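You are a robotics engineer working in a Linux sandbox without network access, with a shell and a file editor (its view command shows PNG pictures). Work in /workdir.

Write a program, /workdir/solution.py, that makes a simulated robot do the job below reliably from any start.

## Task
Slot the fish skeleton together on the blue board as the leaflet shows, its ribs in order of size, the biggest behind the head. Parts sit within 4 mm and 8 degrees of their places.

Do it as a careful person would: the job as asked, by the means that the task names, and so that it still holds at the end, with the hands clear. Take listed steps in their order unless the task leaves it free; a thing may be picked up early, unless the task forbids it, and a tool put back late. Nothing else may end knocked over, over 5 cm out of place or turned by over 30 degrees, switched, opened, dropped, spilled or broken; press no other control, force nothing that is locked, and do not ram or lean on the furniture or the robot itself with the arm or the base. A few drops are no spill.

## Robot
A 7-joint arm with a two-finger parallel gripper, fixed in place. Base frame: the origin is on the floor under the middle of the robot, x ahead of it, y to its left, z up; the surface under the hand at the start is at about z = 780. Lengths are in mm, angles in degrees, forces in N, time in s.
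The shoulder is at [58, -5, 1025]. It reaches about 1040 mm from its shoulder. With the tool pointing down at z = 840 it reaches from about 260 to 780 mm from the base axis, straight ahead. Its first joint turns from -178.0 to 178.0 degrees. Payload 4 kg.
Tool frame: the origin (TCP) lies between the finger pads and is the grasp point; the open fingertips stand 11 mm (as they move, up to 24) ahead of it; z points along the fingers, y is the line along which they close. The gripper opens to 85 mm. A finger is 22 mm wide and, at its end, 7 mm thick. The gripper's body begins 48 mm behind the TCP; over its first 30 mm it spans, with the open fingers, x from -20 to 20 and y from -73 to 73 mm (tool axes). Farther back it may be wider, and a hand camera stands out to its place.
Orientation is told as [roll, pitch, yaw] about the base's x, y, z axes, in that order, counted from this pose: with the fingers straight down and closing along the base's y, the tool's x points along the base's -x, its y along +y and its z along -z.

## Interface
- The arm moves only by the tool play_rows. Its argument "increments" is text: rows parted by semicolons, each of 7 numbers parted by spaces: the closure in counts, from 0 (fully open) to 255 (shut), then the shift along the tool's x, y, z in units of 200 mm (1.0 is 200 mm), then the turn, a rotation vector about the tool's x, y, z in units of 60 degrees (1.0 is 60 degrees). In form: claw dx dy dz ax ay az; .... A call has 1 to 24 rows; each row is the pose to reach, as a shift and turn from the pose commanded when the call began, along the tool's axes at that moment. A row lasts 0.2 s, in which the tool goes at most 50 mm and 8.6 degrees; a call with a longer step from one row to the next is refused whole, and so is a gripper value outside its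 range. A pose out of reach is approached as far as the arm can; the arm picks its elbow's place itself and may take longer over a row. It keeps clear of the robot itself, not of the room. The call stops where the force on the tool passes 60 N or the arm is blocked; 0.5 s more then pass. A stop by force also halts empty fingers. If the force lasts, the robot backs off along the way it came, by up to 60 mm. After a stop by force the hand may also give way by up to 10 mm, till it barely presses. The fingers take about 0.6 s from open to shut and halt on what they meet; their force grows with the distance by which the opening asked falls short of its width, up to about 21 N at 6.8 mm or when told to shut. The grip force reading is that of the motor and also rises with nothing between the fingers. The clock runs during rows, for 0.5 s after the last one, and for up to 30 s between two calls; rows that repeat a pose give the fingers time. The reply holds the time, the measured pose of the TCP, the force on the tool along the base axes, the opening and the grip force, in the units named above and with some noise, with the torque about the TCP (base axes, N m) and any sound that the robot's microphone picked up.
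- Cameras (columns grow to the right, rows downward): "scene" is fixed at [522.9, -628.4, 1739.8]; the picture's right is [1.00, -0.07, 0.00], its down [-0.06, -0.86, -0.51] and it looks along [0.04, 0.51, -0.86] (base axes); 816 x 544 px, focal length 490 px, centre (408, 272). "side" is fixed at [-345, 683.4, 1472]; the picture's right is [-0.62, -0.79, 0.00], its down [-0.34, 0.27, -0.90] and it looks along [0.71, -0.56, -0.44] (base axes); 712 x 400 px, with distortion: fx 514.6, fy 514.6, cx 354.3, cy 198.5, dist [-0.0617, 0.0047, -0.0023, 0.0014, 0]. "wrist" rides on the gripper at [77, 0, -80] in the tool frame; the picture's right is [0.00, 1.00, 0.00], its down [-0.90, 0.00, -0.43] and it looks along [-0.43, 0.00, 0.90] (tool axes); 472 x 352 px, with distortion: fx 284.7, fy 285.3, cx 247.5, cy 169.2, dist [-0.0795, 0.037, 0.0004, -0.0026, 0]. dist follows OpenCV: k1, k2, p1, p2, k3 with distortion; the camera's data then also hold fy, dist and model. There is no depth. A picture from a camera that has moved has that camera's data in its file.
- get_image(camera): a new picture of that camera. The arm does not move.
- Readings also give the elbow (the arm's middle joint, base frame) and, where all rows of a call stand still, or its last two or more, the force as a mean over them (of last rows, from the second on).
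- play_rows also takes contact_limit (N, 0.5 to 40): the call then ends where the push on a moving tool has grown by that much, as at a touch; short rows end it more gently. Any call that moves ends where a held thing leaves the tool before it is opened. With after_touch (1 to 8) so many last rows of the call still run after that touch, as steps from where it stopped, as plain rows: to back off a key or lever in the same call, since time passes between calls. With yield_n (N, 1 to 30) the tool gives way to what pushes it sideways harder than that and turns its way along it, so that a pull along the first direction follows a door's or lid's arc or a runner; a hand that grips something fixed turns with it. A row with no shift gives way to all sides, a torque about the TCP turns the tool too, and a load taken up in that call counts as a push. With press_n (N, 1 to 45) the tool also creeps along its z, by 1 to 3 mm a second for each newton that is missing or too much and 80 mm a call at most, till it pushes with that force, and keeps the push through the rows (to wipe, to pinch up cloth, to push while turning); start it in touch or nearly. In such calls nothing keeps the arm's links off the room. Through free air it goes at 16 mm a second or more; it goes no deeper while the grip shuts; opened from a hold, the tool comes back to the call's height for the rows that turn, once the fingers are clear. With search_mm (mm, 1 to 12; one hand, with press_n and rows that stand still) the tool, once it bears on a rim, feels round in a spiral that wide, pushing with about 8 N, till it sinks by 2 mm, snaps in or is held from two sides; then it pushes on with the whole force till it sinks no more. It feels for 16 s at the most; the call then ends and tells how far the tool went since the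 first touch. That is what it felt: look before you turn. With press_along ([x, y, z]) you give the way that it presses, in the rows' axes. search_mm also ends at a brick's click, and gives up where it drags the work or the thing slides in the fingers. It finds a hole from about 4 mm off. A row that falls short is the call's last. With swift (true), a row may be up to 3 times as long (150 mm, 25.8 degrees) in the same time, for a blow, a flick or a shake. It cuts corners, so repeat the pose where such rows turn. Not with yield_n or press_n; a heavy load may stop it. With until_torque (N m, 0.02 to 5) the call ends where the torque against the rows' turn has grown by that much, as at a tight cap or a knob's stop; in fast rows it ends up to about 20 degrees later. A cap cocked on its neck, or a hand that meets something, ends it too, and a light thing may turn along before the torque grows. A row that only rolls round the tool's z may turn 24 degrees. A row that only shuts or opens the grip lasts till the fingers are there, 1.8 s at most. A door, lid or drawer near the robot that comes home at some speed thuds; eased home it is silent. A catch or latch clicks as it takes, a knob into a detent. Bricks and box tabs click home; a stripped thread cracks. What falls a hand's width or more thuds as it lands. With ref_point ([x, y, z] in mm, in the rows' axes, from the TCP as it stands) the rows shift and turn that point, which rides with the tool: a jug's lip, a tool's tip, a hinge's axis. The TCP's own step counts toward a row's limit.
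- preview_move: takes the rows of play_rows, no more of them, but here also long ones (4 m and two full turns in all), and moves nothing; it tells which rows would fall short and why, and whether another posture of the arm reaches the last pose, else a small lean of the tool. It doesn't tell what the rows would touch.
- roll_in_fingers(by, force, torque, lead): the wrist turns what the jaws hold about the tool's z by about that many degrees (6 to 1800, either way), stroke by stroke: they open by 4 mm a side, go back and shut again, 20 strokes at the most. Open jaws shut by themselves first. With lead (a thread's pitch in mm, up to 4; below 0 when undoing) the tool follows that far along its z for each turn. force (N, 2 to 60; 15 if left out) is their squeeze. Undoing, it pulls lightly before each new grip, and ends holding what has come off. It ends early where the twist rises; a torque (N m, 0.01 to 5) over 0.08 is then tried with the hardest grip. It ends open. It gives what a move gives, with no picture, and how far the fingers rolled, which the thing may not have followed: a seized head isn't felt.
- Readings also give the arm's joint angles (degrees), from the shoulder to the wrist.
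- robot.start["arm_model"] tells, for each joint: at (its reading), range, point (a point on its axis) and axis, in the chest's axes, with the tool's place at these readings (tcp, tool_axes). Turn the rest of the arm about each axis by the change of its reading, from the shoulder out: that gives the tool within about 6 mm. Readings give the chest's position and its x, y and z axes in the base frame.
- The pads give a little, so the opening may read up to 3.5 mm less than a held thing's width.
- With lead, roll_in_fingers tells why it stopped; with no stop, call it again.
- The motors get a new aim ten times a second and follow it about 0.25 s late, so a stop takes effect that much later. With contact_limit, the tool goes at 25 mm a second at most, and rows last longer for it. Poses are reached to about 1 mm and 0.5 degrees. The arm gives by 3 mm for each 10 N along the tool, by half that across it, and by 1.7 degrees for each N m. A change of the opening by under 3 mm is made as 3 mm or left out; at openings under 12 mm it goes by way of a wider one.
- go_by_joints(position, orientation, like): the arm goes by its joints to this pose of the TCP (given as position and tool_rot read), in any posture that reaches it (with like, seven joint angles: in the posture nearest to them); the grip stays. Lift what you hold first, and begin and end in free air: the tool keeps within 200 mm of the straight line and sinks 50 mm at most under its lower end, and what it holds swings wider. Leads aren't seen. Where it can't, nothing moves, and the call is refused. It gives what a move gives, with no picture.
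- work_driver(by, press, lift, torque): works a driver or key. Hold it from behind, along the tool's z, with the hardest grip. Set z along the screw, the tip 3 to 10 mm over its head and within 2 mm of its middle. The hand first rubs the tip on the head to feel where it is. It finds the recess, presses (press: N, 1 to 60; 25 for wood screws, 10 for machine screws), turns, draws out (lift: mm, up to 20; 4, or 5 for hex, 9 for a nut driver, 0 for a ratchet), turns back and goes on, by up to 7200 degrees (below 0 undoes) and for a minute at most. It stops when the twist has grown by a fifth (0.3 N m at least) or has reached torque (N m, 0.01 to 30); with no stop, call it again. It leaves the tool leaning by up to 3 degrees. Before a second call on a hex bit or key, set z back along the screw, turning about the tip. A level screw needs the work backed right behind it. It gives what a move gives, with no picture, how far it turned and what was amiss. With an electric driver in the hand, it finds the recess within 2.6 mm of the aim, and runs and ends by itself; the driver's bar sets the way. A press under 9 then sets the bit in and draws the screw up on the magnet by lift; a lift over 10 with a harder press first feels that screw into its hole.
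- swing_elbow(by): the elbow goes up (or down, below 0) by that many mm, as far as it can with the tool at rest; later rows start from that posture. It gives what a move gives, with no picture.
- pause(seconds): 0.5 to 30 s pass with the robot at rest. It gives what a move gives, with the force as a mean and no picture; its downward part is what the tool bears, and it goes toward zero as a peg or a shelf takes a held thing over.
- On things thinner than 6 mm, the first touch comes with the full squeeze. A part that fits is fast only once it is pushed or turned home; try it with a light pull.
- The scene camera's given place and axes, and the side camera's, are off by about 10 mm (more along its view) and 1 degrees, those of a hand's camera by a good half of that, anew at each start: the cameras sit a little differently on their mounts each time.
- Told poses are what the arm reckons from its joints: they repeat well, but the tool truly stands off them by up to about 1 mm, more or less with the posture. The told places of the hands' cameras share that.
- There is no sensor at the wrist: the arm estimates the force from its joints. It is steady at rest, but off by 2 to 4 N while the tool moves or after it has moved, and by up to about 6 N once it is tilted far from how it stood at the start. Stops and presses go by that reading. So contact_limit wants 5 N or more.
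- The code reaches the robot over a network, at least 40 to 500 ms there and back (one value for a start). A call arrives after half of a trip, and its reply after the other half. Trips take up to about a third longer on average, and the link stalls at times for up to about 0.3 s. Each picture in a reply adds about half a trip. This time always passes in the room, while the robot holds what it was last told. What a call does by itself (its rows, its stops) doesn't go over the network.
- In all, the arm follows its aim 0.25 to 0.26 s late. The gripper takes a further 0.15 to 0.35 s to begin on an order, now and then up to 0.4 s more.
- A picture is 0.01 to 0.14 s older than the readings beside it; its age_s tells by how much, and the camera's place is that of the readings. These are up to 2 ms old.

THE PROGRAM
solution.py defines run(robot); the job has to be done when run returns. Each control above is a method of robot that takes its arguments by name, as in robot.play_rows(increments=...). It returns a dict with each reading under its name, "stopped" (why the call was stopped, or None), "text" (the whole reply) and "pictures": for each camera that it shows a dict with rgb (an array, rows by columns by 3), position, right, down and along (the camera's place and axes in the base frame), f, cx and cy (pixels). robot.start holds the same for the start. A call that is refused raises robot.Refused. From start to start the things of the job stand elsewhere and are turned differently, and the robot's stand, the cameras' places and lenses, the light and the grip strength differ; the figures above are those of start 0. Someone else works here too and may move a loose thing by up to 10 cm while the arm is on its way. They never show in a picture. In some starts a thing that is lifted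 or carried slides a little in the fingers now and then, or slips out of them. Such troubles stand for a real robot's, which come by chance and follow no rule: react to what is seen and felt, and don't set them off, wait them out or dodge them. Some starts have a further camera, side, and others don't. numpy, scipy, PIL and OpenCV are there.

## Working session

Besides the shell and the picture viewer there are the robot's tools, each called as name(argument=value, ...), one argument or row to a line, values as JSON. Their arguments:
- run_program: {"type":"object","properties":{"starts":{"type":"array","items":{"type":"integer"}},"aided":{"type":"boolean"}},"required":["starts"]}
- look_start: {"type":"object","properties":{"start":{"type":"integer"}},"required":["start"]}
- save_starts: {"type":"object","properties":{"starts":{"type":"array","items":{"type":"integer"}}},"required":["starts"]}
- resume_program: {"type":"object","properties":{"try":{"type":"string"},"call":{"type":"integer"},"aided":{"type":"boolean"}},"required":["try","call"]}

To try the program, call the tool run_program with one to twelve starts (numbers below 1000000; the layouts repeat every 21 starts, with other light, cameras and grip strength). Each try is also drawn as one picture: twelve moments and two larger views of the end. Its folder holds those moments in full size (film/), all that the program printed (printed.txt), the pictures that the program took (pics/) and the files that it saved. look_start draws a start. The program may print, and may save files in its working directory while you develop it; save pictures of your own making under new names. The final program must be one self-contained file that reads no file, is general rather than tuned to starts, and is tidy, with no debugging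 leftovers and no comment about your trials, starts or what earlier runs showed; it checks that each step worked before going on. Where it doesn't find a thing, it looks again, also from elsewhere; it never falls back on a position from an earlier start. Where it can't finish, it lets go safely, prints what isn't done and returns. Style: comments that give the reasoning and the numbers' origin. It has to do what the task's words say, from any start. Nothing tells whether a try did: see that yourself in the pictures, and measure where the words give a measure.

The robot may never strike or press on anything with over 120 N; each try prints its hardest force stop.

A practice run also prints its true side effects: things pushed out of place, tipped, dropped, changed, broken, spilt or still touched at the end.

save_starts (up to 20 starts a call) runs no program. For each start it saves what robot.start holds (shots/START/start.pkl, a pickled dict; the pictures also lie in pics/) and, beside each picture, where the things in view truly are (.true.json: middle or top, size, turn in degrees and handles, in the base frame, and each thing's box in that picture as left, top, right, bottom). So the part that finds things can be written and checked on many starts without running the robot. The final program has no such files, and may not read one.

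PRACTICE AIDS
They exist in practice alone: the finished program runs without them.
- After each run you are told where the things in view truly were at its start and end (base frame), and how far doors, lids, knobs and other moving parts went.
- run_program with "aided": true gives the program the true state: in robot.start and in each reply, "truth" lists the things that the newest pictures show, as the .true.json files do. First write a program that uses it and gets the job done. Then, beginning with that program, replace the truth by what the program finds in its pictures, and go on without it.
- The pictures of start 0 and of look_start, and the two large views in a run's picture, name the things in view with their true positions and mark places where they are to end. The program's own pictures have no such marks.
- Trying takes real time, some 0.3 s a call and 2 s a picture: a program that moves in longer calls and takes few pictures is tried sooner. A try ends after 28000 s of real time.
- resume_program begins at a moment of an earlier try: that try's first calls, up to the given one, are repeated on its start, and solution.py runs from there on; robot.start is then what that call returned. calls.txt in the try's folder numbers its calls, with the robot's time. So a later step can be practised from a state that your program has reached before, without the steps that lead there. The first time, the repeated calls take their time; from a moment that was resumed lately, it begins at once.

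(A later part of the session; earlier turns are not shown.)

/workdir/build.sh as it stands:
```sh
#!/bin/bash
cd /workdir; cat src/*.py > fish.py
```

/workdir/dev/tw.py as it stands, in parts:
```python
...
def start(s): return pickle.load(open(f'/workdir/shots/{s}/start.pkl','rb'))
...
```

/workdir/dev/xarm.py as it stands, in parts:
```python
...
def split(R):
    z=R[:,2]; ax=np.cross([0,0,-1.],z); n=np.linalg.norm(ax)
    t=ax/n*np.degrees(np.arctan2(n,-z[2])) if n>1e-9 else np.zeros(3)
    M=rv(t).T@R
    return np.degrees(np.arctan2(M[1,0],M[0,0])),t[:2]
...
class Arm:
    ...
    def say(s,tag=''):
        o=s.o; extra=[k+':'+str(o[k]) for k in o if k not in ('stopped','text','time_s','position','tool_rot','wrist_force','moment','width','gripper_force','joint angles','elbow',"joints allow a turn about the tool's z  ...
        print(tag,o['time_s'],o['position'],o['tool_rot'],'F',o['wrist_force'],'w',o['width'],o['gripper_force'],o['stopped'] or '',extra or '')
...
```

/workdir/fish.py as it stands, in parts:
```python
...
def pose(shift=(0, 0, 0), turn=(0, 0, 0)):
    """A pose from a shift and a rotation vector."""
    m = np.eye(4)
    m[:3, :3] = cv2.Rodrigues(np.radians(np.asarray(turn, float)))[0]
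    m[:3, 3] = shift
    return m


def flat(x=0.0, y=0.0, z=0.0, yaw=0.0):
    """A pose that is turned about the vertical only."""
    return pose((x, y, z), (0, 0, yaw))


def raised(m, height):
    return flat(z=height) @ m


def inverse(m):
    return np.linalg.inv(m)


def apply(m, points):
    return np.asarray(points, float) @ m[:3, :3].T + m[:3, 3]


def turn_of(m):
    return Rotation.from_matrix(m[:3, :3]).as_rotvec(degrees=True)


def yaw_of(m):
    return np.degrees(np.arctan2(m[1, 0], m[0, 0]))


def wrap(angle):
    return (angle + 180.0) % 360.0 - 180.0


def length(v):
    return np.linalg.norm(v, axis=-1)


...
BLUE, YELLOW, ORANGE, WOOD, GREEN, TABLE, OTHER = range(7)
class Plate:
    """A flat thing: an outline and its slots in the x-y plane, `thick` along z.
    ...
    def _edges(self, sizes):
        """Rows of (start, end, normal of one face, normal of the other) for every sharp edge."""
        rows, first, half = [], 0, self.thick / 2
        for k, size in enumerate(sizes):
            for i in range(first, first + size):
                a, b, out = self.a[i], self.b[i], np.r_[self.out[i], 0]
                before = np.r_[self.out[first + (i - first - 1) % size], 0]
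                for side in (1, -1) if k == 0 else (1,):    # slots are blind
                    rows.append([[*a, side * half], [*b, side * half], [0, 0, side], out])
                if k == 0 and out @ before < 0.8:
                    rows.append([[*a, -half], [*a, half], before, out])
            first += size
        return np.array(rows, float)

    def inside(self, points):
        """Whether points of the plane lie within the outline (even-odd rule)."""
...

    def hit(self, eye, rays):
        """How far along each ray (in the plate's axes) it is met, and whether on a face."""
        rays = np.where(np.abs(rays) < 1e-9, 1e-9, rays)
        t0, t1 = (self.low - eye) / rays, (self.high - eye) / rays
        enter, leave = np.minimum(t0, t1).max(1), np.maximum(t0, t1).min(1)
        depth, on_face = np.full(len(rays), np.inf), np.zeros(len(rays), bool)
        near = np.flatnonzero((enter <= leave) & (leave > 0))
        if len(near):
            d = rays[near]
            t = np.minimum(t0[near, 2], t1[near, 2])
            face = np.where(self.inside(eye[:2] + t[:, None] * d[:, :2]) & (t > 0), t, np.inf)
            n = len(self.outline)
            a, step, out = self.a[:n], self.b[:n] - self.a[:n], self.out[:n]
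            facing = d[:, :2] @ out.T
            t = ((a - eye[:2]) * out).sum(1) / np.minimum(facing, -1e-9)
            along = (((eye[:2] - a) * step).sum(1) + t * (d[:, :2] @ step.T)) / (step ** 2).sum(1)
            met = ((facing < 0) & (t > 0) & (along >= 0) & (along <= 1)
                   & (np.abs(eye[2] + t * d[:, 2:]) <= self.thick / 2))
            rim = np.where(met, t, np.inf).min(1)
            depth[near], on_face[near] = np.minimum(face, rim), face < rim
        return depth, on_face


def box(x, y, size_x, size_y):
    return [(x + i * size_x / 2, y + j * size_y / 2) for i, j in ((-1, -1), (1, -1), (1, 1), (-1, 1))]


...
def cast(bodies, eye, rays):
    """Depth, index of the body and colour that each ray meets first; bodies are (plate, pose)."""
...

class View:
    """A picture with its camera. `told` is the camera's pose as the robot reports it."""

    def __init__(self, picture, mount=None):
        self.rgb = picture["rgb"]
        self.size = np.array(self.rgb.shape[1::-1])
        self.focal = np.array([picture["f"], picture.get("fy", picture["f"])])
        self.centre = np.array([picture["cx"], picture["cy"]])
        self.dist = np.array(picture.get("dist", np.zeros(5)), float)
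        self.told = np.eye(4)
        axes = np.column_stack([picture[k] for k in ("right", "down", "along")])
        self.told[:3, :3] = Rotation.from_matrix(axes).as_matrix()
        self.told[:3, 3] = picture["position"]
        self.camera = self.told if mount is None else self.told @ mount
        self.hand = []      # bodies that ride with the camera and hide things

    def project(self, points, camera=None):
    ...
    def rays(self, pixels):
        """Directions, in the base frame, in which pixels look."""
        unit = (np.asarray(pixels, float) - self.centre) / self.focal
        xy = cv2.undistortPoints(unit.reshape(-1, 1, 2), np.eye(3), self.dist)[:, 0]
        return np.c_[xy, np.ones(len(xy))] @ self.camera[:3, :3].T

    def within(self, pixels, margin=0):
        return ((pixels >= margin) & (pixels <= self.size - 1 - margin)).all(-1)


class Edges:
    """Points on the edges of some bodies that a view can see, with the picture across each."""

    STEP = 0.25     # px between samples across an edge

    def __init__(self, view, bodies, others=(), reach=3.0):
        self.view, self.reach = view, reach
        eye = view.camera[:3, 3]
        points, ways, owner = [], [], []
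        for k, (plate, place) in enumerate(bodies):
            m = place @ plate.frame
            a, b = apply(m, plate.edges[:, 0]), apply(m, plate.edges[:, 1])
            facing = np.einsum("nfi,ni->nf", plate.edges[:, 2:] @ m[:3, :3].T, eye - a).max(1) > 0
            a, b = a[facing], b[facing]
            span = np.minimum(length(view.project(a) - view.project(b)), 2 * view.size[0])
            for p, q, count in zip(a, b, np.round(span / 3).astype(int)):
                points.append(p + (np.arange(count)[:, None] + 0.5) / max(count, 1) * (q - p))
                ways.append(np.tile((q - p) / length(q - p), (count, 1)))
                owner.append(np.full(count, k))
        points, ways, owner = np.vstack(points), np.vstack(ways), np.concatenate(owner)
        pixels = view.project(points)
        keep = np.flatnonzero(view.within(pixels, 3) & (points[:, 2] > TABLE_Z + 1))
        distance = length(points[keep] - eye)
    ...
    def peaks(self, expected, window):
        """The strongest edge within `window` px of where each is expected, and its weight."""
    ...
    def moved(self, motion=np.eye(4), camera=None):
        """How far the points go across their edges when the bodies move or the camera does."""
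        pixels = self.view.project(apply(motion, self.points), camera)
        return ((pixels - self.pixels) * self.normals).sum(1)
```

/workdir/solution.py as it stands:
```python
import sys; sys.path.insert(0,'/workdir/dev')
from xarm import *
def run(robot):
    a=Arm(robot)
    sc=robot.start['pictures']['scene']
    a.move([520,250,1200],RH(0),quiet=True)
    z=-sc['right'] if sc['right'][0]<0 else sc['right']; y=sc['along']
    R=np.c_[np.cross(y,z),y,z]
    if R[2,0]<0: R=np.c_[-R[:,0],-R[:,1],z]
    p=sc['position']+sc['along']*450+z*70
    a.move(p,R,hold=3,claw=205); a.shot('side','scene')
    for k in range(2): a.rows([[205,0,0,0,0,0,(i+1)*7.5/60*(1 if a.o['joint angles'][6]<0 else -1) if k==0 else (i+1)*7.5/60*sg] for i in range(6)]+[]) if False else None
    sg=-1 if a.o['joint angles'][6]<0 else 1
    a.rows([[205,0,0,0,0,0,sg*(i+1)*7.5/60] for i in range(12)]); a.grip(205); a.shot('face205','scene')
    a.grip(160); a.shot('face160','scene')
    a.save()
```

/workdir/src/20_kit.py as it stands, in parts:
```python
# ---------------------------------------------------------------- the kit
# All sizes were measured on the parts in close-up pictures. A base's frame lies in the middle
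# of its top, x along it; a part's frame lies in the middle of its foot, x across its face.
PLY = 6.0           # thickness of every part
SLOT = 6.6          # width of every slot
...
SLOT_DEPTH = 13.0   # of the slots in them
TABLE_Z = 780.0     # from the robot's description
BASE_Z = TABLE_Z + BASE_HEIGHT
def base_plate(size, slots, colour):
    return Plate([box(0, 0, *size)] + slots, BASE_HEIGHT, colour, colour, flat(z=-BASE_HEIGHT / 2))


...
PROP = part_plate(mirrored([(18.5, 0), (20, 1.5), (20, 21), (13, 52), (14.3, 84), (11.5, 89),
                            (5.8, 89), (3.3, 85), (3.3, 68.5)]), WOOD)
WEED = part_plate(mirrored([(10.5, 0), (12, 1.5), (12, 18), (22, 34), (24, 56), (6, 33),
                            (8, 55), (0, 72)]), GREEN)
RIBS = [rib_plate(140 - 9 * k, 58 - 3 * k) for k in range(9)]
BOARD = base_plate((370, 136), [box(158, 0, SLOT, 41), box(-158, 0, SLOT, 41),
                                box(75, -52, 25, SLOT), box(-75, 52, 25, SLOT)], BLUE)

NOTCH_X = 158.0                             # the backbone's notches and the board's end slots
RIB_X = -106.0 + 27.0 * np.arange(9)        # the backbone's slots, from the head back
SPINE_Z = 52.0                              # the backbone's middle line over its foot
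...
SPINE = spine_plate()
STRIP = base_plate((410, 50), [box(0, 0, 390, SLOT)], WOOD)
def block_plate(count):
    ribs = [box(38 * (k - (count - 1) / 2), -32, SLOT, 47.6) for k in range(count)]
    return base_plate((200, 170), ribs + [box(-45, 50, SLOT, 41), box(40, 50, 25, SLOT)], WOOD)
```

View /workdir/pics/a.png

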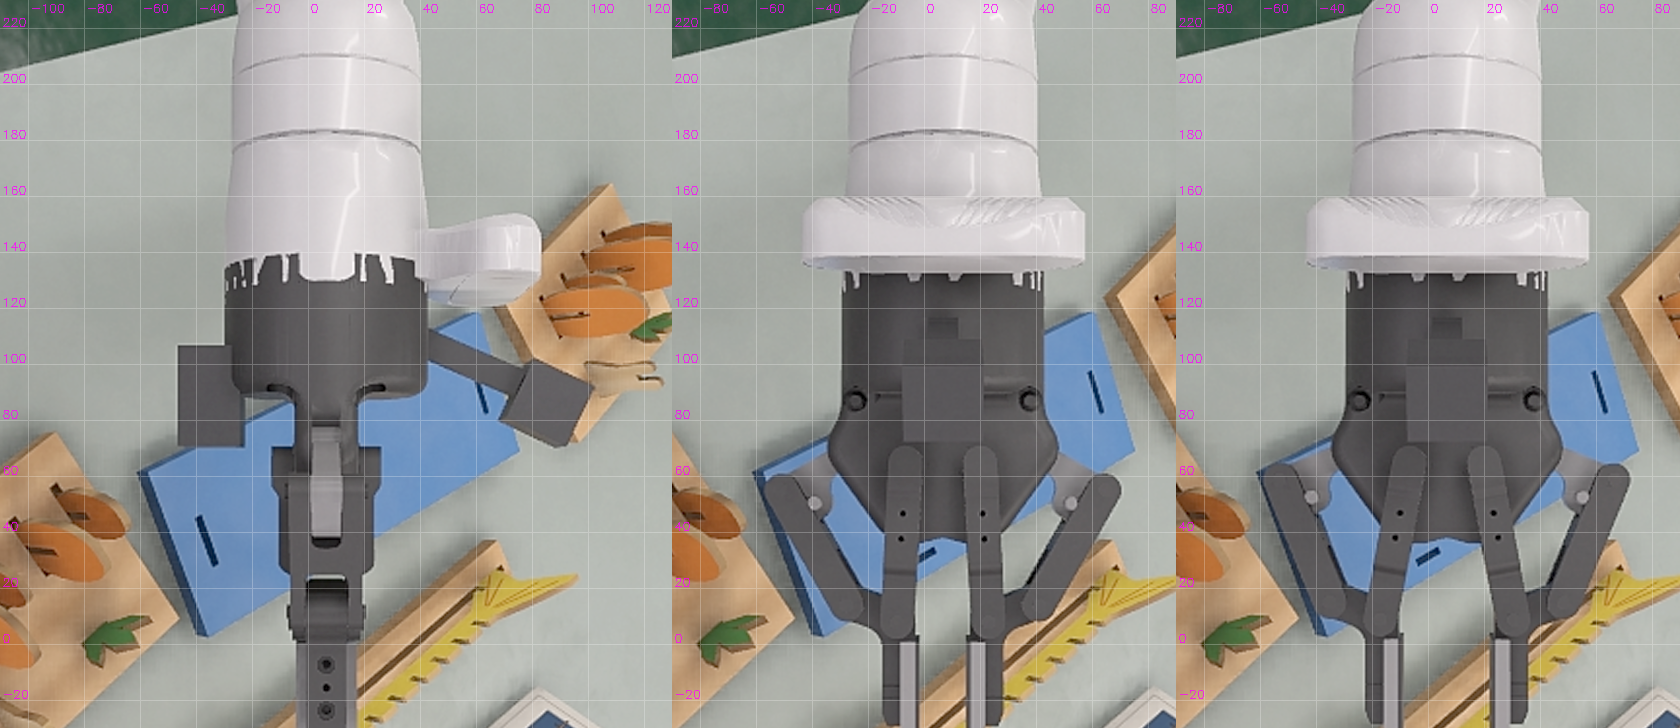

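```bash
cd /workdir; python3 - <<'E'
s=open('src/10_shape.py').read()
s=s.replace('''"""Rows of (start, end, normal of one face, normal of the other) for every sharp edge."""''','''"""Rows of (start, end, normal of one face, normal of the other) for every edge."""''')
s=s.replace("if k == 0 and out @ before < 0.8:","if k == 0:")
s=s.replace('''    def hit(self, eye, rays):''','''    def distance(self, points):
        """How far points (in the plate's axes) are from it."""
        a, step = self.outline, np.roll(self.outline, -1, 0) - self.outline
        off = points[:, None, :2] - a
        along = np.clip((off * step).sum(2) / (step ** 2).sum(1), 0, 1)
        beside = length(off - along[..., None] * step).min(1) * ~self.inside(points)
        return np.hypot(beside, np.maximum(np.abs(points[:, 2]) - self.thick / 2, 0))

    def rim_points(self, spacing=4.0):
        """Points along the outline of both faces, in the thing's own frame."""
        ring = np.vstack([np.linspace(a, b, int(length(b - a) / spacing) + 1, endpoint=False)
                          for a, b in zip(self.outline, np.roll(self.outline, -1, 0))])
        return apply(self.frame, np.vstack([np.c_[ring, np.full(len(ring), side * self.thick / 2)]
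                                            for side in (1, -1)]))

    def hit(self, eye, rays):''')
open('src/10_shape.py','w').write(s)
s=open('src/30_view.py').read()
s=s.replace('''            facing = np.einsum("nfi,ni->nf", plate.edges[:, 2:] @ m[:3, :3].T, eye - a).max(1) > 0
            a, b = a[facing], b[facing]
''','''            faces = plate.edges[:, 2:] @ m[:3, :3].T
            facing = (np.einsum("nfi,ni->nf", faces, eye - a) > 0).sum(1)
            # A shallow bend between two visible faces leaves no line in the picture.
            shown = (facing == 1) | ((facing == 2) & ((faces[:, 0] * faces[:, 1]).sum(1) < 0.6))
            a, b = a[shown], b[shown]
''')
s=s.replace('''        self.hand = []      # bodies that ride with the camera and hide things
''','''        self.hand = []      # the fingers, which hide things
        self.colours = colours_of(self.rgb)
''')
s=s.replace('''class View:''','''def colours_of(rgb):
    """The colour class of each pixel, from log ratios that shade and exposure leave alone."""
    light = np.log(cv2.GaussianBlur(rgb.astype(np.float32), (0, 0), 0.7) + 6)
    tint = np.dstack([light[..., 0] - light[..., 1], light[..., 1] - light[..., 2]])
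    # The grey table fills most of every picture and gives the white balance.
    grey = (length(tint) < 0.22) & (light[..., 1] > np.log(70))
    level = np.log(140)
    if grey.mean() > 0.02:
        tint, level = tint - np.median(tint[grey], 0), np.median(light[..., 1][grey])
    hue, strength = np.degrees(np.arctan2(tint[..., 1], tint[..., 0])), length(tint)
    # Measured tints: blue (-0.33, -0.43), yellow (0.26, 0.95), orange (0.68, 0.85),
    # wood (0.34, 0.32), green (-0.45, 0.65). The limits lie halfway between them.
    return np.select(
        [light.max(2) < level - 1.3, strength < 0.22, (hue > -160) & (hue < -95),
         (hue > 100) & (hue < 145), (hue > 66) & (hue <= 100) & (strength > 0.55),
         (hue > 25) & (hue <= 66) & (tint[..., 0] > 0.56), (hue > 15) & (hue <= 80)],
        [OTHER, TABLE, BLUE, GREEN, YELLOW, ORANGE, WOOD], OTHER)


class View:''')
s=s.replace('''    def within(self, pixels, margin=0):
        return ((pixels >= margin) & (pixels <= self.size - 1 - margin)).all(-1)
''','''    def within(self, pixels, margin=0):
        return ((pixels >= margin) & (pixels <= self.size - 1 - margin)).all(-1)

    def colours_at(self, points):
        """The colour seen at points of the base frame; OTHER where they can't be seen."""
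        eye, pixels = self.camera[:3, 3], self.project(points)
        seen = self.within(pixels)
        seen[seen] = np.isinf(cast(self.hand, eye, points[seen] - eye)[0])
        column, row = np.round(np.where(seen[:, None], pixels, 0)).astype(int).T
        return np.where(seen, self.colours[row, column], OTHER)

    def pixels_around(self, points, step=1):
        """A grid of pixels over the box in which the points appear."""
        pixels = self.project(points)
        low = np.clip(pixels.min(0), 0, self.size).astype(int)
        high = np.clip(pixels.max(0) + 1, 0, self.size).astype(int)
        return np.mgrid[low[0]:high[0]:step, low[1]:high[1]:step].reshape(2, -1).T
''')
s=s.replace('''        xy = cv2.undistortPoints(unit.reshape(-1, 1, 2), np.eye(3), self.dist)[:, 0]
''','''        xy = cv2.undistortPoints(unit[:, None], np.eye(3), self.dist)[:, 0] if len(unit) else unit
''')
s+='''def fit(view, bodies, others, centre, axes, doubt, reach):
    """The motion of the bodies that lays their edges on the picture's, and how well it does.

    `axes` picks the free ones of x, y, z and the three turns in the frame `centre`; `doubt` is
    how far off each may be (mm, degrees), `reach` how far to search (px). How well is the share
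    of the visible edge points that have an edge of the picture within 0.7 px.
    """
    doubt = np.asarray(doubt, float)

    def motion(values):
        six = np.zeros(6)
        six[list(axes)] = values
        return centre @ pose(six[:3], six[3:]) @ inverse(centre)

    def edges_at(values, px):
        return Edges(view, [(p, motion(values) @ m) for p, m in bodies], others, px)

    values = np.zeros(len(axes))
    edges = edges_at(values, reach)
    if len(edges.points) < 8:
        return np.eye(4), 0.0
    if reach > 2:
        values = _best_on_grid(edges, motion, doubt)
    for window in (2.0, 1.5, 1.2):
        edges = edges_at(values, window)
        if len(edges.points) < 8:
            return np.eye(4), 0.0
        found, weight = edges.peaks(np.zeros(len(edges.points)), window)
        undo = inverse(motion(values))
        # Neighbouring points err together, so each counts as good to 0.7 px only.
        values = least_squares(
            lambda v: np.r_[(edges.moved(motion(v) @ undo) - found) * np.sqrt(weight), 0.7 * v / doubt],
            values, loss="soft_l1", f_scale=0.3, max_nfev=12).x
    miss = np.abs(edges.moved(motion(values) @ undo) - found)
    return motion(values), float(np.mean((miss < 0.7) & (weight > 0)))


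def _best_on_grid(edges, motion, doubt):
    """Tries all motions within the doubt at once, so that no edge is taken for its neighbour."""
    pick = slice(None, None, len(edges.points) // 400 + 1)
    rate = np.array([edges.moved(motion(0.1 * e)) for e in np.eye(len(doubt))])[:, pick] * 10
    merit = gaussian_filter1d(np.minimum(edges.slope[pick], 18), 0.5 / Edges.STEP, axis=1)
    merit[:, [0, -1]] = 0
    ticks = []
    for limit, px in zip(doubt, np.percentile(np.abs(rate), 80, axis=1)):
        count = int(min(limit * px, edges.reach) / 1.1)
        ticks.append(np.arange(-count, count + 1) * 1.1 / max(px, 1e-6))
    grid = np.stack(np.meshgrid(*ticks), -1).reshape(-1, len(doubt))
    rows, score = np.arange(len(merit)), []
    for chunk in np.array_split(grid, len(grid) // 2000 + 1):
        at = np.round((chunk @ rate - edges.offsets[0]) / Edges.STEP).astype(int)
        score.append(merit[rows, np.clip(at, 0, merit.shape[1] - 1)].mean(1))
    return grid[np.argmax(np.concatenate(score) * (1 - 0.03 * length(grid / doubt)))]


'''
open('src/30_view.py','w').write(s)
E
cat > src/40_arm.py <<'E'
# ---------------------------------------------------------------- the arm

DOWN = pose(turn=(180, 0, 0))       # fingers down, camera on the far side: joint 7 is at 0
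TOOL_AT_ZERO = np.diag([-1.0, 1.0, -1.0])
CAMERA_AT = np.array([77.0, 0.0, -80.0])            # in the tool's frame, from the description
CAMERA_ALONG = np.array([-0.43, 0.0, 0.903])
TIP = 24.0                          # the nearly shut fingertips stand this far ahead of the TCP
FULLY_OPEN = 85.0


class Trouble(Exception):
    """A step didn't go as planned; the text says what was seen or felt."""


def finger_bodies(tool, opening):
    """Pads and linkages, as measured in pictures of the hand."""
    inner = opening / 2
    tip = TIP - 13 * (opening / FULLY_OPEN) ** 2.5
    across = pose(turn=np.full(3, 120 / np.sqrt(3)))    # outline in the tool's y-z plane
    pad = [(inner, tip), (inner + 7, tip), (inner + 12.5, tip - 6), (inner + 12.5, tip - 38),
           (inner, tip - 38)]
    linkage = [(inner, tip - 38), (inner + 12.5, tip - 38), (inner + 30, tip - 45),
               (inner + 35, tip - 52), (61 + 0.28 * inner, -66 - 0.4 * inner), (36, -100), (0, -100),
               (0, -48)]
    return [(Plate([[(side * y, z) for y, z in ring]], thick, OTHER, OTHER, across), tool)
            for side in (1, -1) for ring, thick in ((pad, 22), (linkage, 36))]


def hand_bodies(tool, opening):
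    """The whole hand: fingers, gripper base with its cable box, camera and wrist module."""
    along = pose(turn=(90, 0, 0))
    blocks = ((box(-8, -191, 92, 216), 76), (box(68, -100, 60, 36), 30), (box(40, -150, 80, 36), 100))
    return finger_bodies(tool, opening) + [
        (Plate([ring], thick, OTHER, OTHER, along), tool) for ring, thick in blocks]


def heading_and_lean(tool):
    """Splits an orientation into a turn about the vertical and a lean about a level axis."""
    axis = np.cross([0, 0, -1.0], tool[:3, 2])
    lean = axis / max(length(axis), 1e-9) * np.degrees(np.arctan2(length(axis), -tool[2, 2]))
    return yaw_of(pose(turn=-lean) @ tool), lean


def tool_pose(position, heading, lean=(0, 0, 0)):
    return pose(position, lean) @ flat(yaw=heading) @ DOWN


class Arm:
    """Moves to poses in the base frame and keeps the newest readings."""

    def __init__(self, robot):
        self.robot = robot
        model = robot.start["arm_model"]
        joints = np.array(model["point"]) + robot.start["chest position"]
        tcp = np.array(model["tcp"]) + robot.start["chest position"]
        self.shoulder = np.r_[joints[0, :2], joints[1, 2]]
        self.hand_length = length(joints[5] - tcp)
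        # 4 mm short of the stretched arm, where the elbow still bends by 12 degrees.
        self.span = length(joints[3] - joints[1]) + length(joints[5] - joints[3]) - 4
        self.claw = 0
        self._read(robot.start, known=False)

    def _read(self, reply, known):
        """Keeps a reply, and the estimate of the commanded pose from which rows count.

        Each move lands about 0.5 mm off at random, so the commanded pose is carried along and
        only drawn towards the readings; after a stop it is taken from them anew.
        """
        self.reply, self.width = reply, reply["width"]
        self.tool = pose(reply["position"])
        self.tool[:3, :3] = Rotation.from_euler("xyz", reply["tool_rot"], degrees=True).as_matrix() @ TOOL_AT_ZERO
        error = inverse(self.aim) @ self.tool if known else None
        if not known or length(error[:3, 3]) > 6:
            self.aim, self.readings = self.tool, 1
        else:
            self.readings = min(self.readings + 1, 8)
            self.aim = self.aim @ pose(error[:3, 3] / self.readings, turn_of(error) / self.readings)
        return reply

    def azimuth(self, position):
        return np.degrees(np.arctan2(position[1] - self.shoulder[1], position[0] - self.shoulder[0]))

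    def outward_lean(self, position, angle):
        return apply(flat(yaw=self.azimuth(position)), (0, -angle, 0))

    def overreach(self, tool):
        """How far the wrist would lie beyond the arm's span."""
        return length(apply(tool, (0, 0, -self.hand_length)) - self.shoulder) - self.span

    def within_reach(self, tool):
        """The pose, leaning outwards about the TCP just as far as the arm needs."""
        position = tool[:3, 3].copy()
        for _ in range(40):
            if self.overreach(tool) < 0.05:
                break
            angle = max(self.overreach(tool) / 5.5, 0.02)   # a degree brings the wrist 5.4 mm at most
            tool = pose(position, self.outward_lean(position, angle)) @ pose(-position) @ tool
        return tool

    def rows_to(self, start, goal, step):
        """Poses along the straight line, turning the way that keeps joint 7 off its ends."""
        (h0, lean0), (h1, lean1) = heading_and_lean(start), heading_and_lean(goal)
        p0, p1 = start[:3, 3], goal[:3, 3]
        h0 = self.azimuth(p0) + wrap(h0 - self.azimuth(p0))
        h1 = self.azimuth(p1) + wrap(h1 - self.azimuth(p1))
        count = int(max(length(p1 - p0) / step, np.hypot(h1 - h0, length(lean1 - lean0)) / 6)) + 1
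        while True:
            rows = [self.within_reach(tool_pose(p0 + u * (p1 - p0), h0 + u * (h1 - h0),
                                                lean0 + u * (lean1 - lean0)))
                    for u in np.linspace(0, 1, count + 1)]
            if count > 200 or all(length(turn_of(inverse(a) @ b)) < 7.5 for a, b in zip(rows, rows[1:])):
                return rows[1:]
            count += count // 3 + 1

    def play(self, rows, **options):
        """Runs poses as rows; tells whether all of them ran."""
        for first in range(0, len(rows), 24):
            steps = [inverse(self.aim) @ row for row in rows[first:first + 24]]
            text = "; ".join("%d " % self.claw + " ".join(
                "%.6f" % v for v in np.r_[s[:3, 3] / 200, turn_of(s) / 60]) for s in steps)
            reply = self.robot.play_rows(increments=text, **options)
            self.aim = self.aim @ steps[-1]
            ran = not reply["stopped"] and "out of reach" not in reply["text"]
            self._read(reply, known=ran and "press_n" not in options)
            if not ran:
                return False
        return True

    def move(self, *goals, step=40.0, opening=None):
        """Goes through the goals in free air and comes to rest at the last."""
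        if opening is not None:
            self.claw = self.claw_for(opening)
        rows = [self.aim]
        for goal in goals:
            rows += self.rows_to(rows[-1], goal, step)
        # One more row lets the arm, which follows 0.25 s late, stand before a picture.
        if not self.play(rows[1:] + rows[-1:]):
            raise Trouble("the arm stopped on its way: %s" % (self.reply["stopped"] or "out of reach"))

    def travel(self, goal, height, opening=None):
        """Rises to the height, crosses over and comes down to the goal."""
        self.move(raised(self.aim, max(height - self.aim[2, 3], 0)),
                  raised(goal, max(height - goal[2, 3], 0)), goal, opening=opening)

    def feel(self, goal, step, limit):
        """Creeps to the goal; tells whether it got there without a touch of `limit` N."""
        return self.play(self.rows_to(self.aim, goal, step), contact_limit=limit)

    @staticmethod
    def claw_for(opening):
        """Counts for an opening: 220 gives 11.2 mm, and each count less 0.345 mm more."""
        return 255 if opening == 0 else int(np.clip(round(220 - (opening - 11.2) / 0.345), 0, 255))

    def grip(self, opening):
        self.claw = self.claw_for(opening)
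        self.play([self.aim] * 2)

    def take_posture(self):
        """Brings the elbow on top and joint 7 to its middle, from where all the table is in reach."""
        azimuth = self.azimuth(self.tool[:3, 3])
        position = apply(flat(*self.shoulder[:2], yaw=azimuth), (480, 0, TABLE_Z + 370))
        self.play([self.aim @ pose((0, 0, -k * 30)) for k in (1, 2, 3)])
        reply = self.robot.go_by_joints(position=position.tolist(), orientation=[0, 0, wrap(azimuth + 180)],
                                        like=[azimuth, 25, 0, 65, 0, 90, 0])
        self._read(reply, known=False)

    def looking_at(self, target, distance, heading, lean=(0, 0, 0)):
        """The pose from which the wrist camera has the target in its middle."""
        for _ in range(4):
            turned = tool_pose((0, 0, 0), heading, lean)
            tool = self.within_reach(pose(target - apply(turned, CAMERA_AT + distance * CAMERA_ALONG)) @ turned)
            heading, lean = heading_and_lean(tool)
        return tool


E
cat > src/50_find.py <<'E'
# ---------------------------------------------------------------- finding things

class Part:
    """A plywood part. `seat` is its pose on `base`, or in the hand while it has no base."""

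    def __init__(self, name, plate, base, seat):
        self.name, self.plate, self.base, self.seat = name, plate, None, seat
        self.put(base, seat)

    def put(self, base, seat):
        if self.base is not None:
            self.base.parts.remove(self)
        self.base, self.seat = base, seat
        if base is not None:
            base.parts.append(self)

    @property
    def place(self):
        return self.base.place @ self.seat


class Base:
    """The board, the strip or a block, with the parts that stand in it."""

    def __init__(self, name, plate, place):
        self.name, self.plate, self.place, self.parts = name, plate, place, []

    def bodies(self, place=None):
        place = self.place if place is None else place
        return [(self.plate, place)] + [(part.plate, place @ part.seat) for part in self.parts]


def standing(x, y, yaw):
    return flat(x, y, -SLOT_DEPTH, yaw)


def new_block(count):
    block = Base("block of %d ribs" % count, block_plate(count), np.eye(4))
    Part("prop", PROP, block, standing(-45, 50, 90))
    Part("seaweed", WEED, block, standing(40, 50, 0))
    block.rib_seats = [standing(38 * (k - (count - 1) / 2), -32, 90) for k in range(count)]
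    return block


def new_strip():
    strip = Base("strip", STRIP, np.eye(4))
    Part("backbone", SPINE, strip, standing(0, 0, 0))
    return strip


CELL = 5.0      # mm, of the map on which bases are searched


def rough_places(views, base, count):
    """Where a patch of the base's size and colour lies on the table, the likeliest first."""
    xs, ys = np.arange(-300, 1100, CELL), np.arange(-1000, 1000, CELL)
    ground = np.stack(np.meshgrid(xs, ys, [BASE_Z], indexing="ij"), -1).reshape(-1, 3)
    seen = np.array([view.colours_at(ground) for view in views])
    looks = np.maximum((seen != OTHER).sum(0), 1)

    def share(*colours):
        return (np.isin(seen, colours).sum(0) / looks).reshape(len(xs), len(ys)).astype(np.float32)

    own = share(base.plate.face)
    inner = own + 0.7 * share(*{part.plate.face for part in base.parts} - {base.plate.face}, -1)
    inner += 0.7 * share(ORANGE) * (base.plate is not STRIP) * (base.plate.face == WOOD) - share(TABLE)
    outer = share(TABLE) - own
    half = base.plate.high[:2]
    size = int(length(half) / CELL) + 5
    offsets = np.stack(np.meshgrid(*[np.arange(-size, size + 1) * CELL] * 2, [0], indexing="ij"), -1)[:, :, 0]
    best, best_yaw = np.full(own.shape, -np.inf), np.zeros(own.shape)
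    for yaw in np.arange(0, 180, 2.5):
        beyond = (np.abs(apply(flat(yaw=-yaw), offsets)[..., :2]) - half).max(2)
        patch, border = (beyond < 0).astype(np.float32), ((beyond > 3) & (beyond < 18)).astype(np.float32)
        score = (cv2.filter2D(inner, -1, patch / patch.sum(), borderType=cv2.BORDER_CONSTANT)
                 + cv2.filter2D(outer, -1, 0.5 * border / border.sum(), borderType=cv2.BORDER_CONSTANT))
        best_yaw[score > best], best = yaw, np.maximum(best, score)
    places = []
    while len(places) < count and best.max() > 0.7:     # a clear view of the base scores 1.3 to 1.5
        i, j = np.unravel_index(best.argmax(), best.shape)
        places.append(flat(xs[i], ys[j], BASE_Z, best_yaw[i, j]))
        best[np.hypot(*np.meshgrid(xs - xs[i], ys - ys[j], indexing="ij")) < 120] = -np.inf
    return places


def slot_centres(view, board):
    """The board's slots as dark spots in its blue: (point on the board, pixel) for each in sight."""
    blue = (view.colours == BLUE).astype(np.uint8)
    if blue.sum() < 500:
        return []
    level = view.rgb[..., 2].astype(np.float32)
    top = ((blue > 0) & (level > 0.68 * np.median(level[blue > 0]))).astype(np.uint8)
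    count, labels, stats, centres = cv2.connectedComponentsWithStats(1 - top)
    holes = np.array([centres[k] for k in range(1, count) if 25 < stats[k, cv2.CC_STAT_AREA] < 3000
                      and view.within(stats[k, :2], 1) and view.within(stats[k, :2] + stats[k, 2:4], 1)])
    pairs = []
    if len(holes):
        eye, rays = view.camera[:3, 3], view.rays(holes)
        on_board = apply(inverse(board), eye + rays * ((BASE_Z - eye[2]) / rays[:, 2:]))
        for slot in BOARD_SLOTS:
            away = length(on_board - slot)
            if away.min() < 40:     # the slots are 98 mm apart or more
                pairs.append((slot, holes[away.argmin()]))
    return pairs


def calibrate(views, board):
    """The wrist camera's true place on its mount and the board's pose, from views of the board.

    Turning the hand tells the two apart. Returns them and the share of the edges that fit.
    """
    # The mount is off by about 6 mm and 0.6 degrees; the table's height is good to 2 mm.
    doubt = np.array([8, 8, 8, 1, 1, 1, 50, 50, 2, 20])

    def unpack(v):
        return pose(v[:3], v[3:6]), board @ flat(*v[6:10])

    pairs = [(view, slot, pixel) for view in views for slot, pixel in slot_centres(view, board)]
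    if len(pairs) < 2 * len(views):
        return np.eye(4), board, 0.0

    def slot_misses(v):
        mount, place = unpack(v)
        return np.r_[np.ravel([view.project(apply(place, slot), view.told @ mount) - pixel
                               for view, slot, pixel in pairs]), 0.5 * v / doubt]

    values = least_squares(slot_misses, np.zeros(10), loss="soft_l1").x
    # Each told pose has its own error, of about 0.3 mm and 0.05 degrees.
    values = np.r_[values, np.zeros(6 * len(views))]
    doubt = np.r_[doubt, np.tile([0.3, 0.3, 0.3, 0.05, 0.05, 0.05], len(views))]

    def cameras(v):
        return [view.told @ unpack(v)[0] @ pose(e[:3], e[3:]) for view, e in zip(views, v[10:].reshape(-1, 6))]

    for window in (2.0, 1.2):
        place = unpack(values)[1]
        for view, camera in zip(views, cameras(values)):
            view.camera = camera
        edges = [Edges(view, [(BOARD, place)], reach=window) for view in views]
        found = [e.peaks(np.zeros(len(e.points)), window) for e in edges]

        def edge_misses(v):
            motion = unpack(v)[1] @ inverse(place)
            return [e.moved(motion, camera) - at for e, camera, (at, _) in zip(edges, cameras(v), found)]

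        weight = np.sqrt(np.concatenate([w for _, w in found]))
        values = least_squares(lambda v: np.r_[np.concatenate(edge_misses(v)) * weight, 0.5 * v / doubt],
                               values, loss="soft_l1", f_scale=0.5, max_nfev=10).x
    fits = [np.mean((np.abs(miss) < 0.7) & (w > 0)) if len(w) else 0.0
            for miss, (_, w) in zip(edge_misses(values), found)]
    return *unpack(values), min(fits)


def rib_costs(views, block):
    """For each slot of a block and each rib size: how many pixels would speak against it."""
    corners = [(x, y, z) for x in (-90, 90) for y in (-62, -2) for z in (0, 130)]
    seen, fixed, depths, colours = [], [], [], []
    for view in views:
        pixels = view.pixels_around(apply(block.place, corners), 2)
        eye, rays = view.camera[:3, 3], view.rays(pixels)
        seen.append(view.colours[pixels[:, 1], pixels[:, 0]])
        fixed.append(cast(block.bodies() + view.hand, eye, rays))
        drawn = [[cast([(rib, block.place @ seat)], eye, rays) for rib in RIBS] for seat in block.rib_seats]
        depths.append(np.array([[d[0] for d in row] for row in drawn]))
        colours.append(np.array([[d[2] for d in row] for row in drawn]))
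    seen, depths, colours = np.concatenate(seen), np.concatenate(depths, 2), np.concatenate(colours, 2)
    fixed_depth, _, fixed_colour = (np.concatenate(part) for part in zip(*fixed))
    counts = (seen != OTHER) & (fixed_colour != OTHER)
    slots, pixels = np.arange(len(block.rib_seats)), np.arange(len(seen))

    def against(sizes):
        depth = np.vstack([fixed_depth, depths[slots, sizes]])
        drawn = np.vstack([fixed_colour, colours[slots, sizes]])[depth.argmin(0), pixels]
        return np.sum(counts & (drawn != seen))

    # Ribs hide each other, so each slot is tried in turn with the best guess for the others.
    sizes, costs = np.full(len(slots), len(RIBS) - 1), np.zeros((len(slots), len(RIBS)))
    for slot in np.tile(slots, 3):
        costs[slot] = [against(np.where(slots == slot, size, sizes)) for size in range(len(RIBS))]
        sizes[slot] = costs[slot].argmin()
    return costs - costs.min(1, keepdims=True)


E
python3 - <<'E'
s=open('/workdir/src/20_kit.py').read()
a=s.index('BOARD = base_plate'); b=s.index('NOTCH_X')
s=s[:a]+'''BOARD_SLOTS = np.array([(-158, 0, 0), (158, 0, 0), (-75, 52, 0), (75, -52, 0)], float)
BOARD = base_plate((370, 136), [box(x, y, SLOT, 41) for x, y, _ in BOARD_SLOTS[:2]]
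                   + [box(x, y, 25, SLOT) for x, y, _ in BOARD_SLOTS[2:]], BLUE)
FORK_Z = 68.5                               # the bottom of a prop's fork over its foot
NOTCH_Z = 26.0                              # the top of a notch over the backbone's foot
'''+s[b:]
open('/workdir/src/20_kit.py','w').write(s)
E
cat > src/60_job.py <<'E'
# ---------------------------------------------------------------- the job

CLEAR_Z = BASE_Z + 170      # over the tallest rib, which stands 152 mm over the board when in place


class Job:
    def __init__(self, robot):
        self.robot, self.arm = robot, Arm(robot)
        self.mount = np.eye(4)
        self.held = None
        self.board = Base("board", BOARD, np.eye(4))
        self.strip, self.blocks = new_strip(), [new_block(5), new_block(4)]

    @property
    def bases(self):
        return [self.board, self.strip, *self.blocks]

    def snap(self):
        view = View(self.robot.get_image(camera="wrist")["pictures"]["wrist"], self.mount)
        view.tool = self.arm.tool
        view.hand = finger_bodies(view.tool, self.arm.width)
        if self.held is not None:
            view.hand.append((self.held.plate, view.tool @ self.held.seat))
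        return view

    def go(self, goal, opening=None):
        """Travels with the fingers, or what they hold, clear of all that stands on the table."""
        hanging = TIP if self.held is None else apply(self.held.seat, self.held.plate.rim_points())[:, 2].max()
        self.arm.travel(goal, CLEAR_Z + hanging, opening)

    def look(self, target, distance, turn=0.0, lean=0.0):
        """A picture of the target, with the hand turned from and leaning along the arm's direction."""
        arm = self.arm
        self.go(arm.looking_at(target, distance, arm.azimuth(target) + turn, arm.outward_lean(target, lean)))
        return self.snap()

    def overview(self, azimuth):
        target = apply(flat(*self.arm.shoulder[:2], yaw=azimuth), (580, 0, BASE_Z))
        return self.look(target, 500, lean=20)

    def around(self, base):
        return [body for other in self.bases if other is not base for body in other.bodies()]

    def track(self, base, view, doubt=3.0, others=None, place=None):
        """The base's pose in a view, given one good to `doubt` mm, and how well it fits."""
        place = base.place if place is None else place
        reach = 1.5 + doubt * view.focal[0] / (view.camera[2, 3] - BASE_Z)
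        turn = np.degrees(doubt / base.plate.high[0]) / 2
        motion, quality = fit(view, base.bodies(place), self.around(base) if others is None else others,
                              place, (0, 1, 5), (doubt, doubt, turn), reach)
        return motion @ place, quality

    def survey(self):
        """Sweeps the table until all four bases have been seen."""
        views = []
        for azimuth in (0, 36, -36, -72, 72):
            views.append(self.overview(azimuth))
            if len(views) >= 3:
                boards = rough_places(views, self.board, 1)
                strips = rough_places(views, self.strip, 1)
                blocks = rough_places(views, self.blocks[0], 2)
                if len(boards + strips + blocks) == 4:
                    self.board.place, self.strip.place = boards[0], strips[0]
                    return blocks
        raise Trouble("the board, the strip and two blocks weren't all found")

    def calibrate(self):
        centre = self.board.place[:3, 3]
        facing = wrap(2 * (yaw_of(self.board.place) + 90 - self.arm.azimuth(centre))) / 2
        views = [self.look(apply(self.board.place, (x, 0, 0)), distance, facing + turn, lean)
                 for x, distance, turn, lean in ((0, 340, 0, 22), (0, 320, 120, 0), (0, 300, 60, -12),
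                                                 (0, 280, 0, 0), (0, 300, -60, 15), (0, 320, -120, 0))]
        mount, place, quality = calibrate(views, self.board.place)
        note("calibrated", mount[:3, 3], turn_of(mount), place[:3, 3], yaw_of(place), quality)
        if quality < 0.6:
            raise Trouble("the board's edges didn't fit in all views")
        self.mount, self.board.place = mount, place

    def identify(self, candidates, place, view):
        """Which of the candidates lies at a rough place, and which way round."""
        tries = [(*self.track(base, view, 14, [], place @ flat(yaw=flip)), base)
                 for base in candidates for flip in (0, 180)]
        note("identify", [(t[2].name, round(t[1], 2)) for t in tries])
        place, quality, base = max(tries, key=lambda t: t[1])
        base.place = place
        return base

    def read_ribs(self, places):
        left, costs, seats = list(self.blocks), [], []
        for place in places:
            view = self.look(place[:3, 3] + [0, 0, 30], 300, lean=12)
            block = self.identify(left, place, view)
            left.remove(block)
            row = apply(block.place, (0, -32, 50))
            facing = wrap(2 * (yaw_of(block.place) + 90 - self.arm.azimuth(row))) / 2
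            views = [view] + [self.look(row, 270, facing + turn) for turn in (-45, 45)]
            block.place = self.track(block, views[-1], 2, [])[0]
            costs.append(rib_costs(views, block))
            seats += [(block, seat) for seat in block.rib_seats]
        costs = np.vstack(costs)
        note(costs)
        for slot, size in zip(*linear_sum_assignment(costs)):
            Part("rib %d" % (size + 1), RIBS[size], *seats[slot])

    def clearance(self, tool, opening, part):
        """How near the hand comes to anything but the part that it takes."""
        points = np.vstack([apply(other.place, other.plate.rim_points())
                            for base in self.bases for other in base.parts if other is not part])
        points = points[length(points[:, :2] - tool[:2, 3]) < 150]
        return min(plate.distance(apply(inverse(place @ plate.frame), points)).min(initial=99)
                   for plate, place in hand_bodies(tool, opening))

    def plan_grip(self, part, goal):
        """The tool's pose on the part, and the lean across the part needed to take it."""
        arm, plate = self.arm, part.plate
        # The pads' middle on the part, and how far the fingertips go beyond it.
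        x, z, beyond = {SPINE: (RIB_X[3] + 13.5, SPINE_Z, 16), PROP: (0, 74, 15), WEED: (0, 60, 12)}.get(
            plate, (0, plate.high[1] - 10, min(10, plate.high[1] / 2 - 26.5)))
        options = []
        for flip in (0, 180):
            for along in range(-20, 21, 2):
                grip = pose((x, 0, z), (0, along, 0)) @ flat(yaw=flip) @ DOWN @ pose((0, 0, beyond - TIP))
                if arm.overreach(raised(goal @ grip, 25 + plate.high[1] / 2 * (plate in RIBS))) > 0:
                    continue
                for across in sorted(np.arange(-16, 16.1, 0.5), key=abs):
                    lean = pose((x, 0, z), (across, 0, 0)) @ pose((-x, 0, -z))
                    tool = part.place @ lean @ grip
                    if arm.overreach(raised(tool, SLOT_DEPTH)) <= 0:
                        twist = max(abs(wrap(heading_and_lean(t)[0] - arm.azimuth(t[:3, 3])))
                                    for t in (tool, goal @ grip))
                        cost = abs(across) + abs(along) / (3 if plate is SPINE else 6) + twist / 100 + 99 * (twist > 160)
                        options.append((cost, along, across, grip, lean))
                        break
        if not options:
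            raise Trouble("the %s or its place is out of reach" % part.name)
        best = None
        for cost, along, across, grip, lean in sorted(options, key=lambda o: o[0]):
            if best is not None and cost >= best[0]:
                break
            opening = 16 + 30 * np.tan(np.radians(abs(across)))
            gap = self.clearance(part.place @ lean @ grip, opening, part)
            cost += 3 * max(5 - gap, 0)
            if best is None or cost < best[0]:
                best = cost, grip, lean, opening, (along, across, gap)
        note("grip", part.name, best[4])
        return best[1:4]

    def pick(self, part, goal):
        arm = self.arm
        grip, lean, opening = self.plan_grip(part, goal)
        self.go(part.place @ lean @ grip @ pose((0, 0, -50)), opening)
        view = self.snap()
        place, quality = self.track(part.base, view)
        note("pick look", (inverse(part.base.place) @ place)[:3, 3], quality)
        part.base.place = place
        tool = part.place @ lean @ grip
        arm.move(tool @ pose((0, 0, -32)))
        if not arm.feel(tool, 8, 8):
            raise Trouble("the fingers met something over the %s" % part.name)
        arm.grip(0)
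        note("gripped", arm.width, arm.reply["wrist_force"])
        if abs(arm.width - PLY) > 2.5:
            raise Trouble("the fingers didn't get the %s" % part.name)
        error = inverse(tool) @ arm.tool
        # The pads square and centre the part; within its own plane it stays as it stood.
        part.put(None, inverse(grip @ pose(error[:3, 3] * [1, 0, 1], turn_of(error) * [0, 1, 0])))
        self.held = part
        arm.move(raised(arm.aim, 24), step=6)

    def insert(self, part, seat, depth):
        """Lowers the held part into its seat on the board, which it enters `depth` mm above."""
        arm, board = self.arm, self.board
        grip = inverse(part.seat)
        self.go(raised(board.place @ seat @ grip, depth + 8))
        view = self.snap()
        place, quality = self.track(board, view)
        note("place look", (inverse(board.place) @ place)[:3, 3], quality)
        board.place = place
        if part.plate in RIBS:
            spine = next(p for p in board.parts if p.plate is SPINE)
            rest = [body for body in board.bodies() if body[0] is not SPINE]
            motion, quality = fit(view, [(SPINE, spine.place)], rest, board.place @ seat, (0, 1, 2, 5), (1.5, 1.5, 0.5, 0.3), 3)
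            seat0 = seat
            seat = inverse(board.place) @ motion @ board.place @ seat
            note("spine look", (inverse(seat0) @ seat)[:3, 3], quality)
        goal = board.place @ seat @ grip
        arm.move(raised(goal, depth + 3))

        def short():
            return (inverse(board.place @ seat) @ arm.tool @ part.seat)[:3, 3]

        note("hover", short())
        arm.feel(raised(goal, depth - 6), 1.5, 6)
        note("entered", short(), arm.reply["wrist_force"], bool(arm.reply["stopped"]))
        if short()[2] > depth - 3:
            arm.play([arm.aim] * 3, press_n=6, search_mm=3)
            note("searched", short(), arm.reply["wrist_force"], arm.reply["text"].split("\n")[0][:300])
        if short()[2] > 1:
            arm.feel(raised(goal, -2), 4, 8)
            note("pushed", short(), arm.reply["wrist_force"], bool(arm.reply["stopped"]))
        if short()[2] > 1:
            arm.play([arm.aim] * 6, press_n=10)
            note("pressed", short(), arm.reply["wrist_force"])
        if short()[2] > 2:
            raise Trouble("the %s didn't go home" % part.name)
        arm.grip(13.5)
        part.put(board, seat)
        self.held = None
        arm.move(arm.aim @ pose((0, 0, -36)), step=12)

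    def steps(self):
        """The leaflet's steps in order: each part with its seat on the board and its depth."""
        parts = [part for base in self.bases for part in base.parts]
        # The board is the same both ways round; take the way in which the backbone lies ready.
        if abs(wrap(yaw_of(self.board.place) - yaw_of(self.strip.place))) > 90:
            self.board.place = self.board.place @ flat(yaw=180)
        steps = []
        for plate, slots, yaw in ((PROP, BOARD_SLOTS[:2], 90), (WEED, BOARD_SLOTS[2:], 0)):
            pair = sorted((p for p in parts if p.plate is plate),
                          key=lambda p: apply(inverse(self.board.place), p.place[:3, 3])[0])
            steps += [(part, standing(*slot[:2], yaw), SLOT_DEPTH) for part, slot in zip(pair, slots)]
        spine = flat(z=FORK_Z - SLOT_DEPTH - NOTCH_Z)
        steps.append((next(p for p in parts if p.plate is SPINE), spine, 89 - FORK_Z + 24))
        for rib, x in zip(RIBS, RIB_X):
            half = rib.high[1] / 2
            steps.append((next(p for p in parts if p.plate is rib), spine @ flat(x, 0, SPINE_Z - half, 90), half + 14))
        return steps

    def run(self):
        self.arm.take_posture()
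        note(self.arm.reply["joint angles"])
        places = self.survey()
        self.calibrate()
        self.identify([self.strip], self.strip.place, self.look(self.strip.place[:3, 3], 360, lean=28))
        self.read_ribs(places)
        for part, seat, depth in self.steps():
            if part.plate is not SPINE and abs(wrap(yaw_of(self.board.place @ seat) - yaw_of(part.place))) > 90:
                seat = seat @ flat(yaw=180)
            self.pick(part, self.board.place @ seat)
            self.insert(part, seat, depth)
        self.arm.claw = 0
        self.look(self.board.place[:3, 3] + [0, 0, 80], 300)


def note(*items):
    pass


def run(robot):
    Job(robot).run()
E
./build.sh
cat > dev/wrap.py <<'E'
import sys; sys.path.insert(0,'/workdir')
import numpy as np, time, pickle, types
np.set_printoptions(precision=2,suppress=True,linewidth=200)
fish=types.ModuleType('fish'); src=open('/workdir/fish.py').read(); exec(compile(src,'/workdir/fish.py','exec'),fish.__dict__); sys.modules['fish']=fish
class Spy:
    def __init__(s,r): s._r=r; s.start=r.start; s.Refused=r.Refused; s.n=0; s.t=0; s.log=[]; s.last=r.start
    def __getattr__(s,k):
        f=getattr(s._r,k)
        def g(**kw):
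            o=f(**kw); s.n+=1; s.t=o.get('time_s',s.t)
            if 'position' in o: s.last=o
            s.log.append((s.n,k,kw,o))
            if 'sound' in o.get('text','') or 'heard' in o.get('text',''): print('[%d] SOUND'%s.n,[l for l in o['text'].split('\n') if 'sound' in l or 'heard' in l])
            return o
        return g
def fmt(x):
    if isinstance(x,(float,np.floating)): return '%.2f'%x
    if isinstance(x,(tuple,list)): return '('+', '.join(fmt(v) for v in x)+')'
    return str(x)
def run(robot,main=None):
    spy=Spy(robot); t0=time.time()
    fish.note=lambda *a: print('[%d %.0fs]'%(spy.n,spy.t),*[fmt(x) for x in a],flush=True)
    try: (main or fish.run)(spy)
    finally:
        pickle.dump(spy.log,open('log.pkl','wb')); print('real time %.0f s, cpu %.0f s'%(time.time()-t0,time.process_time()))
E
cat > dev/solution_dev.py <<'E'
import sys; sys.path.insert(0,'/workdir/dev')
from wrap import run
E
cp dev/solution_dev.py solution.py; python3 -c "import fish"
```

```text
(no output)
```

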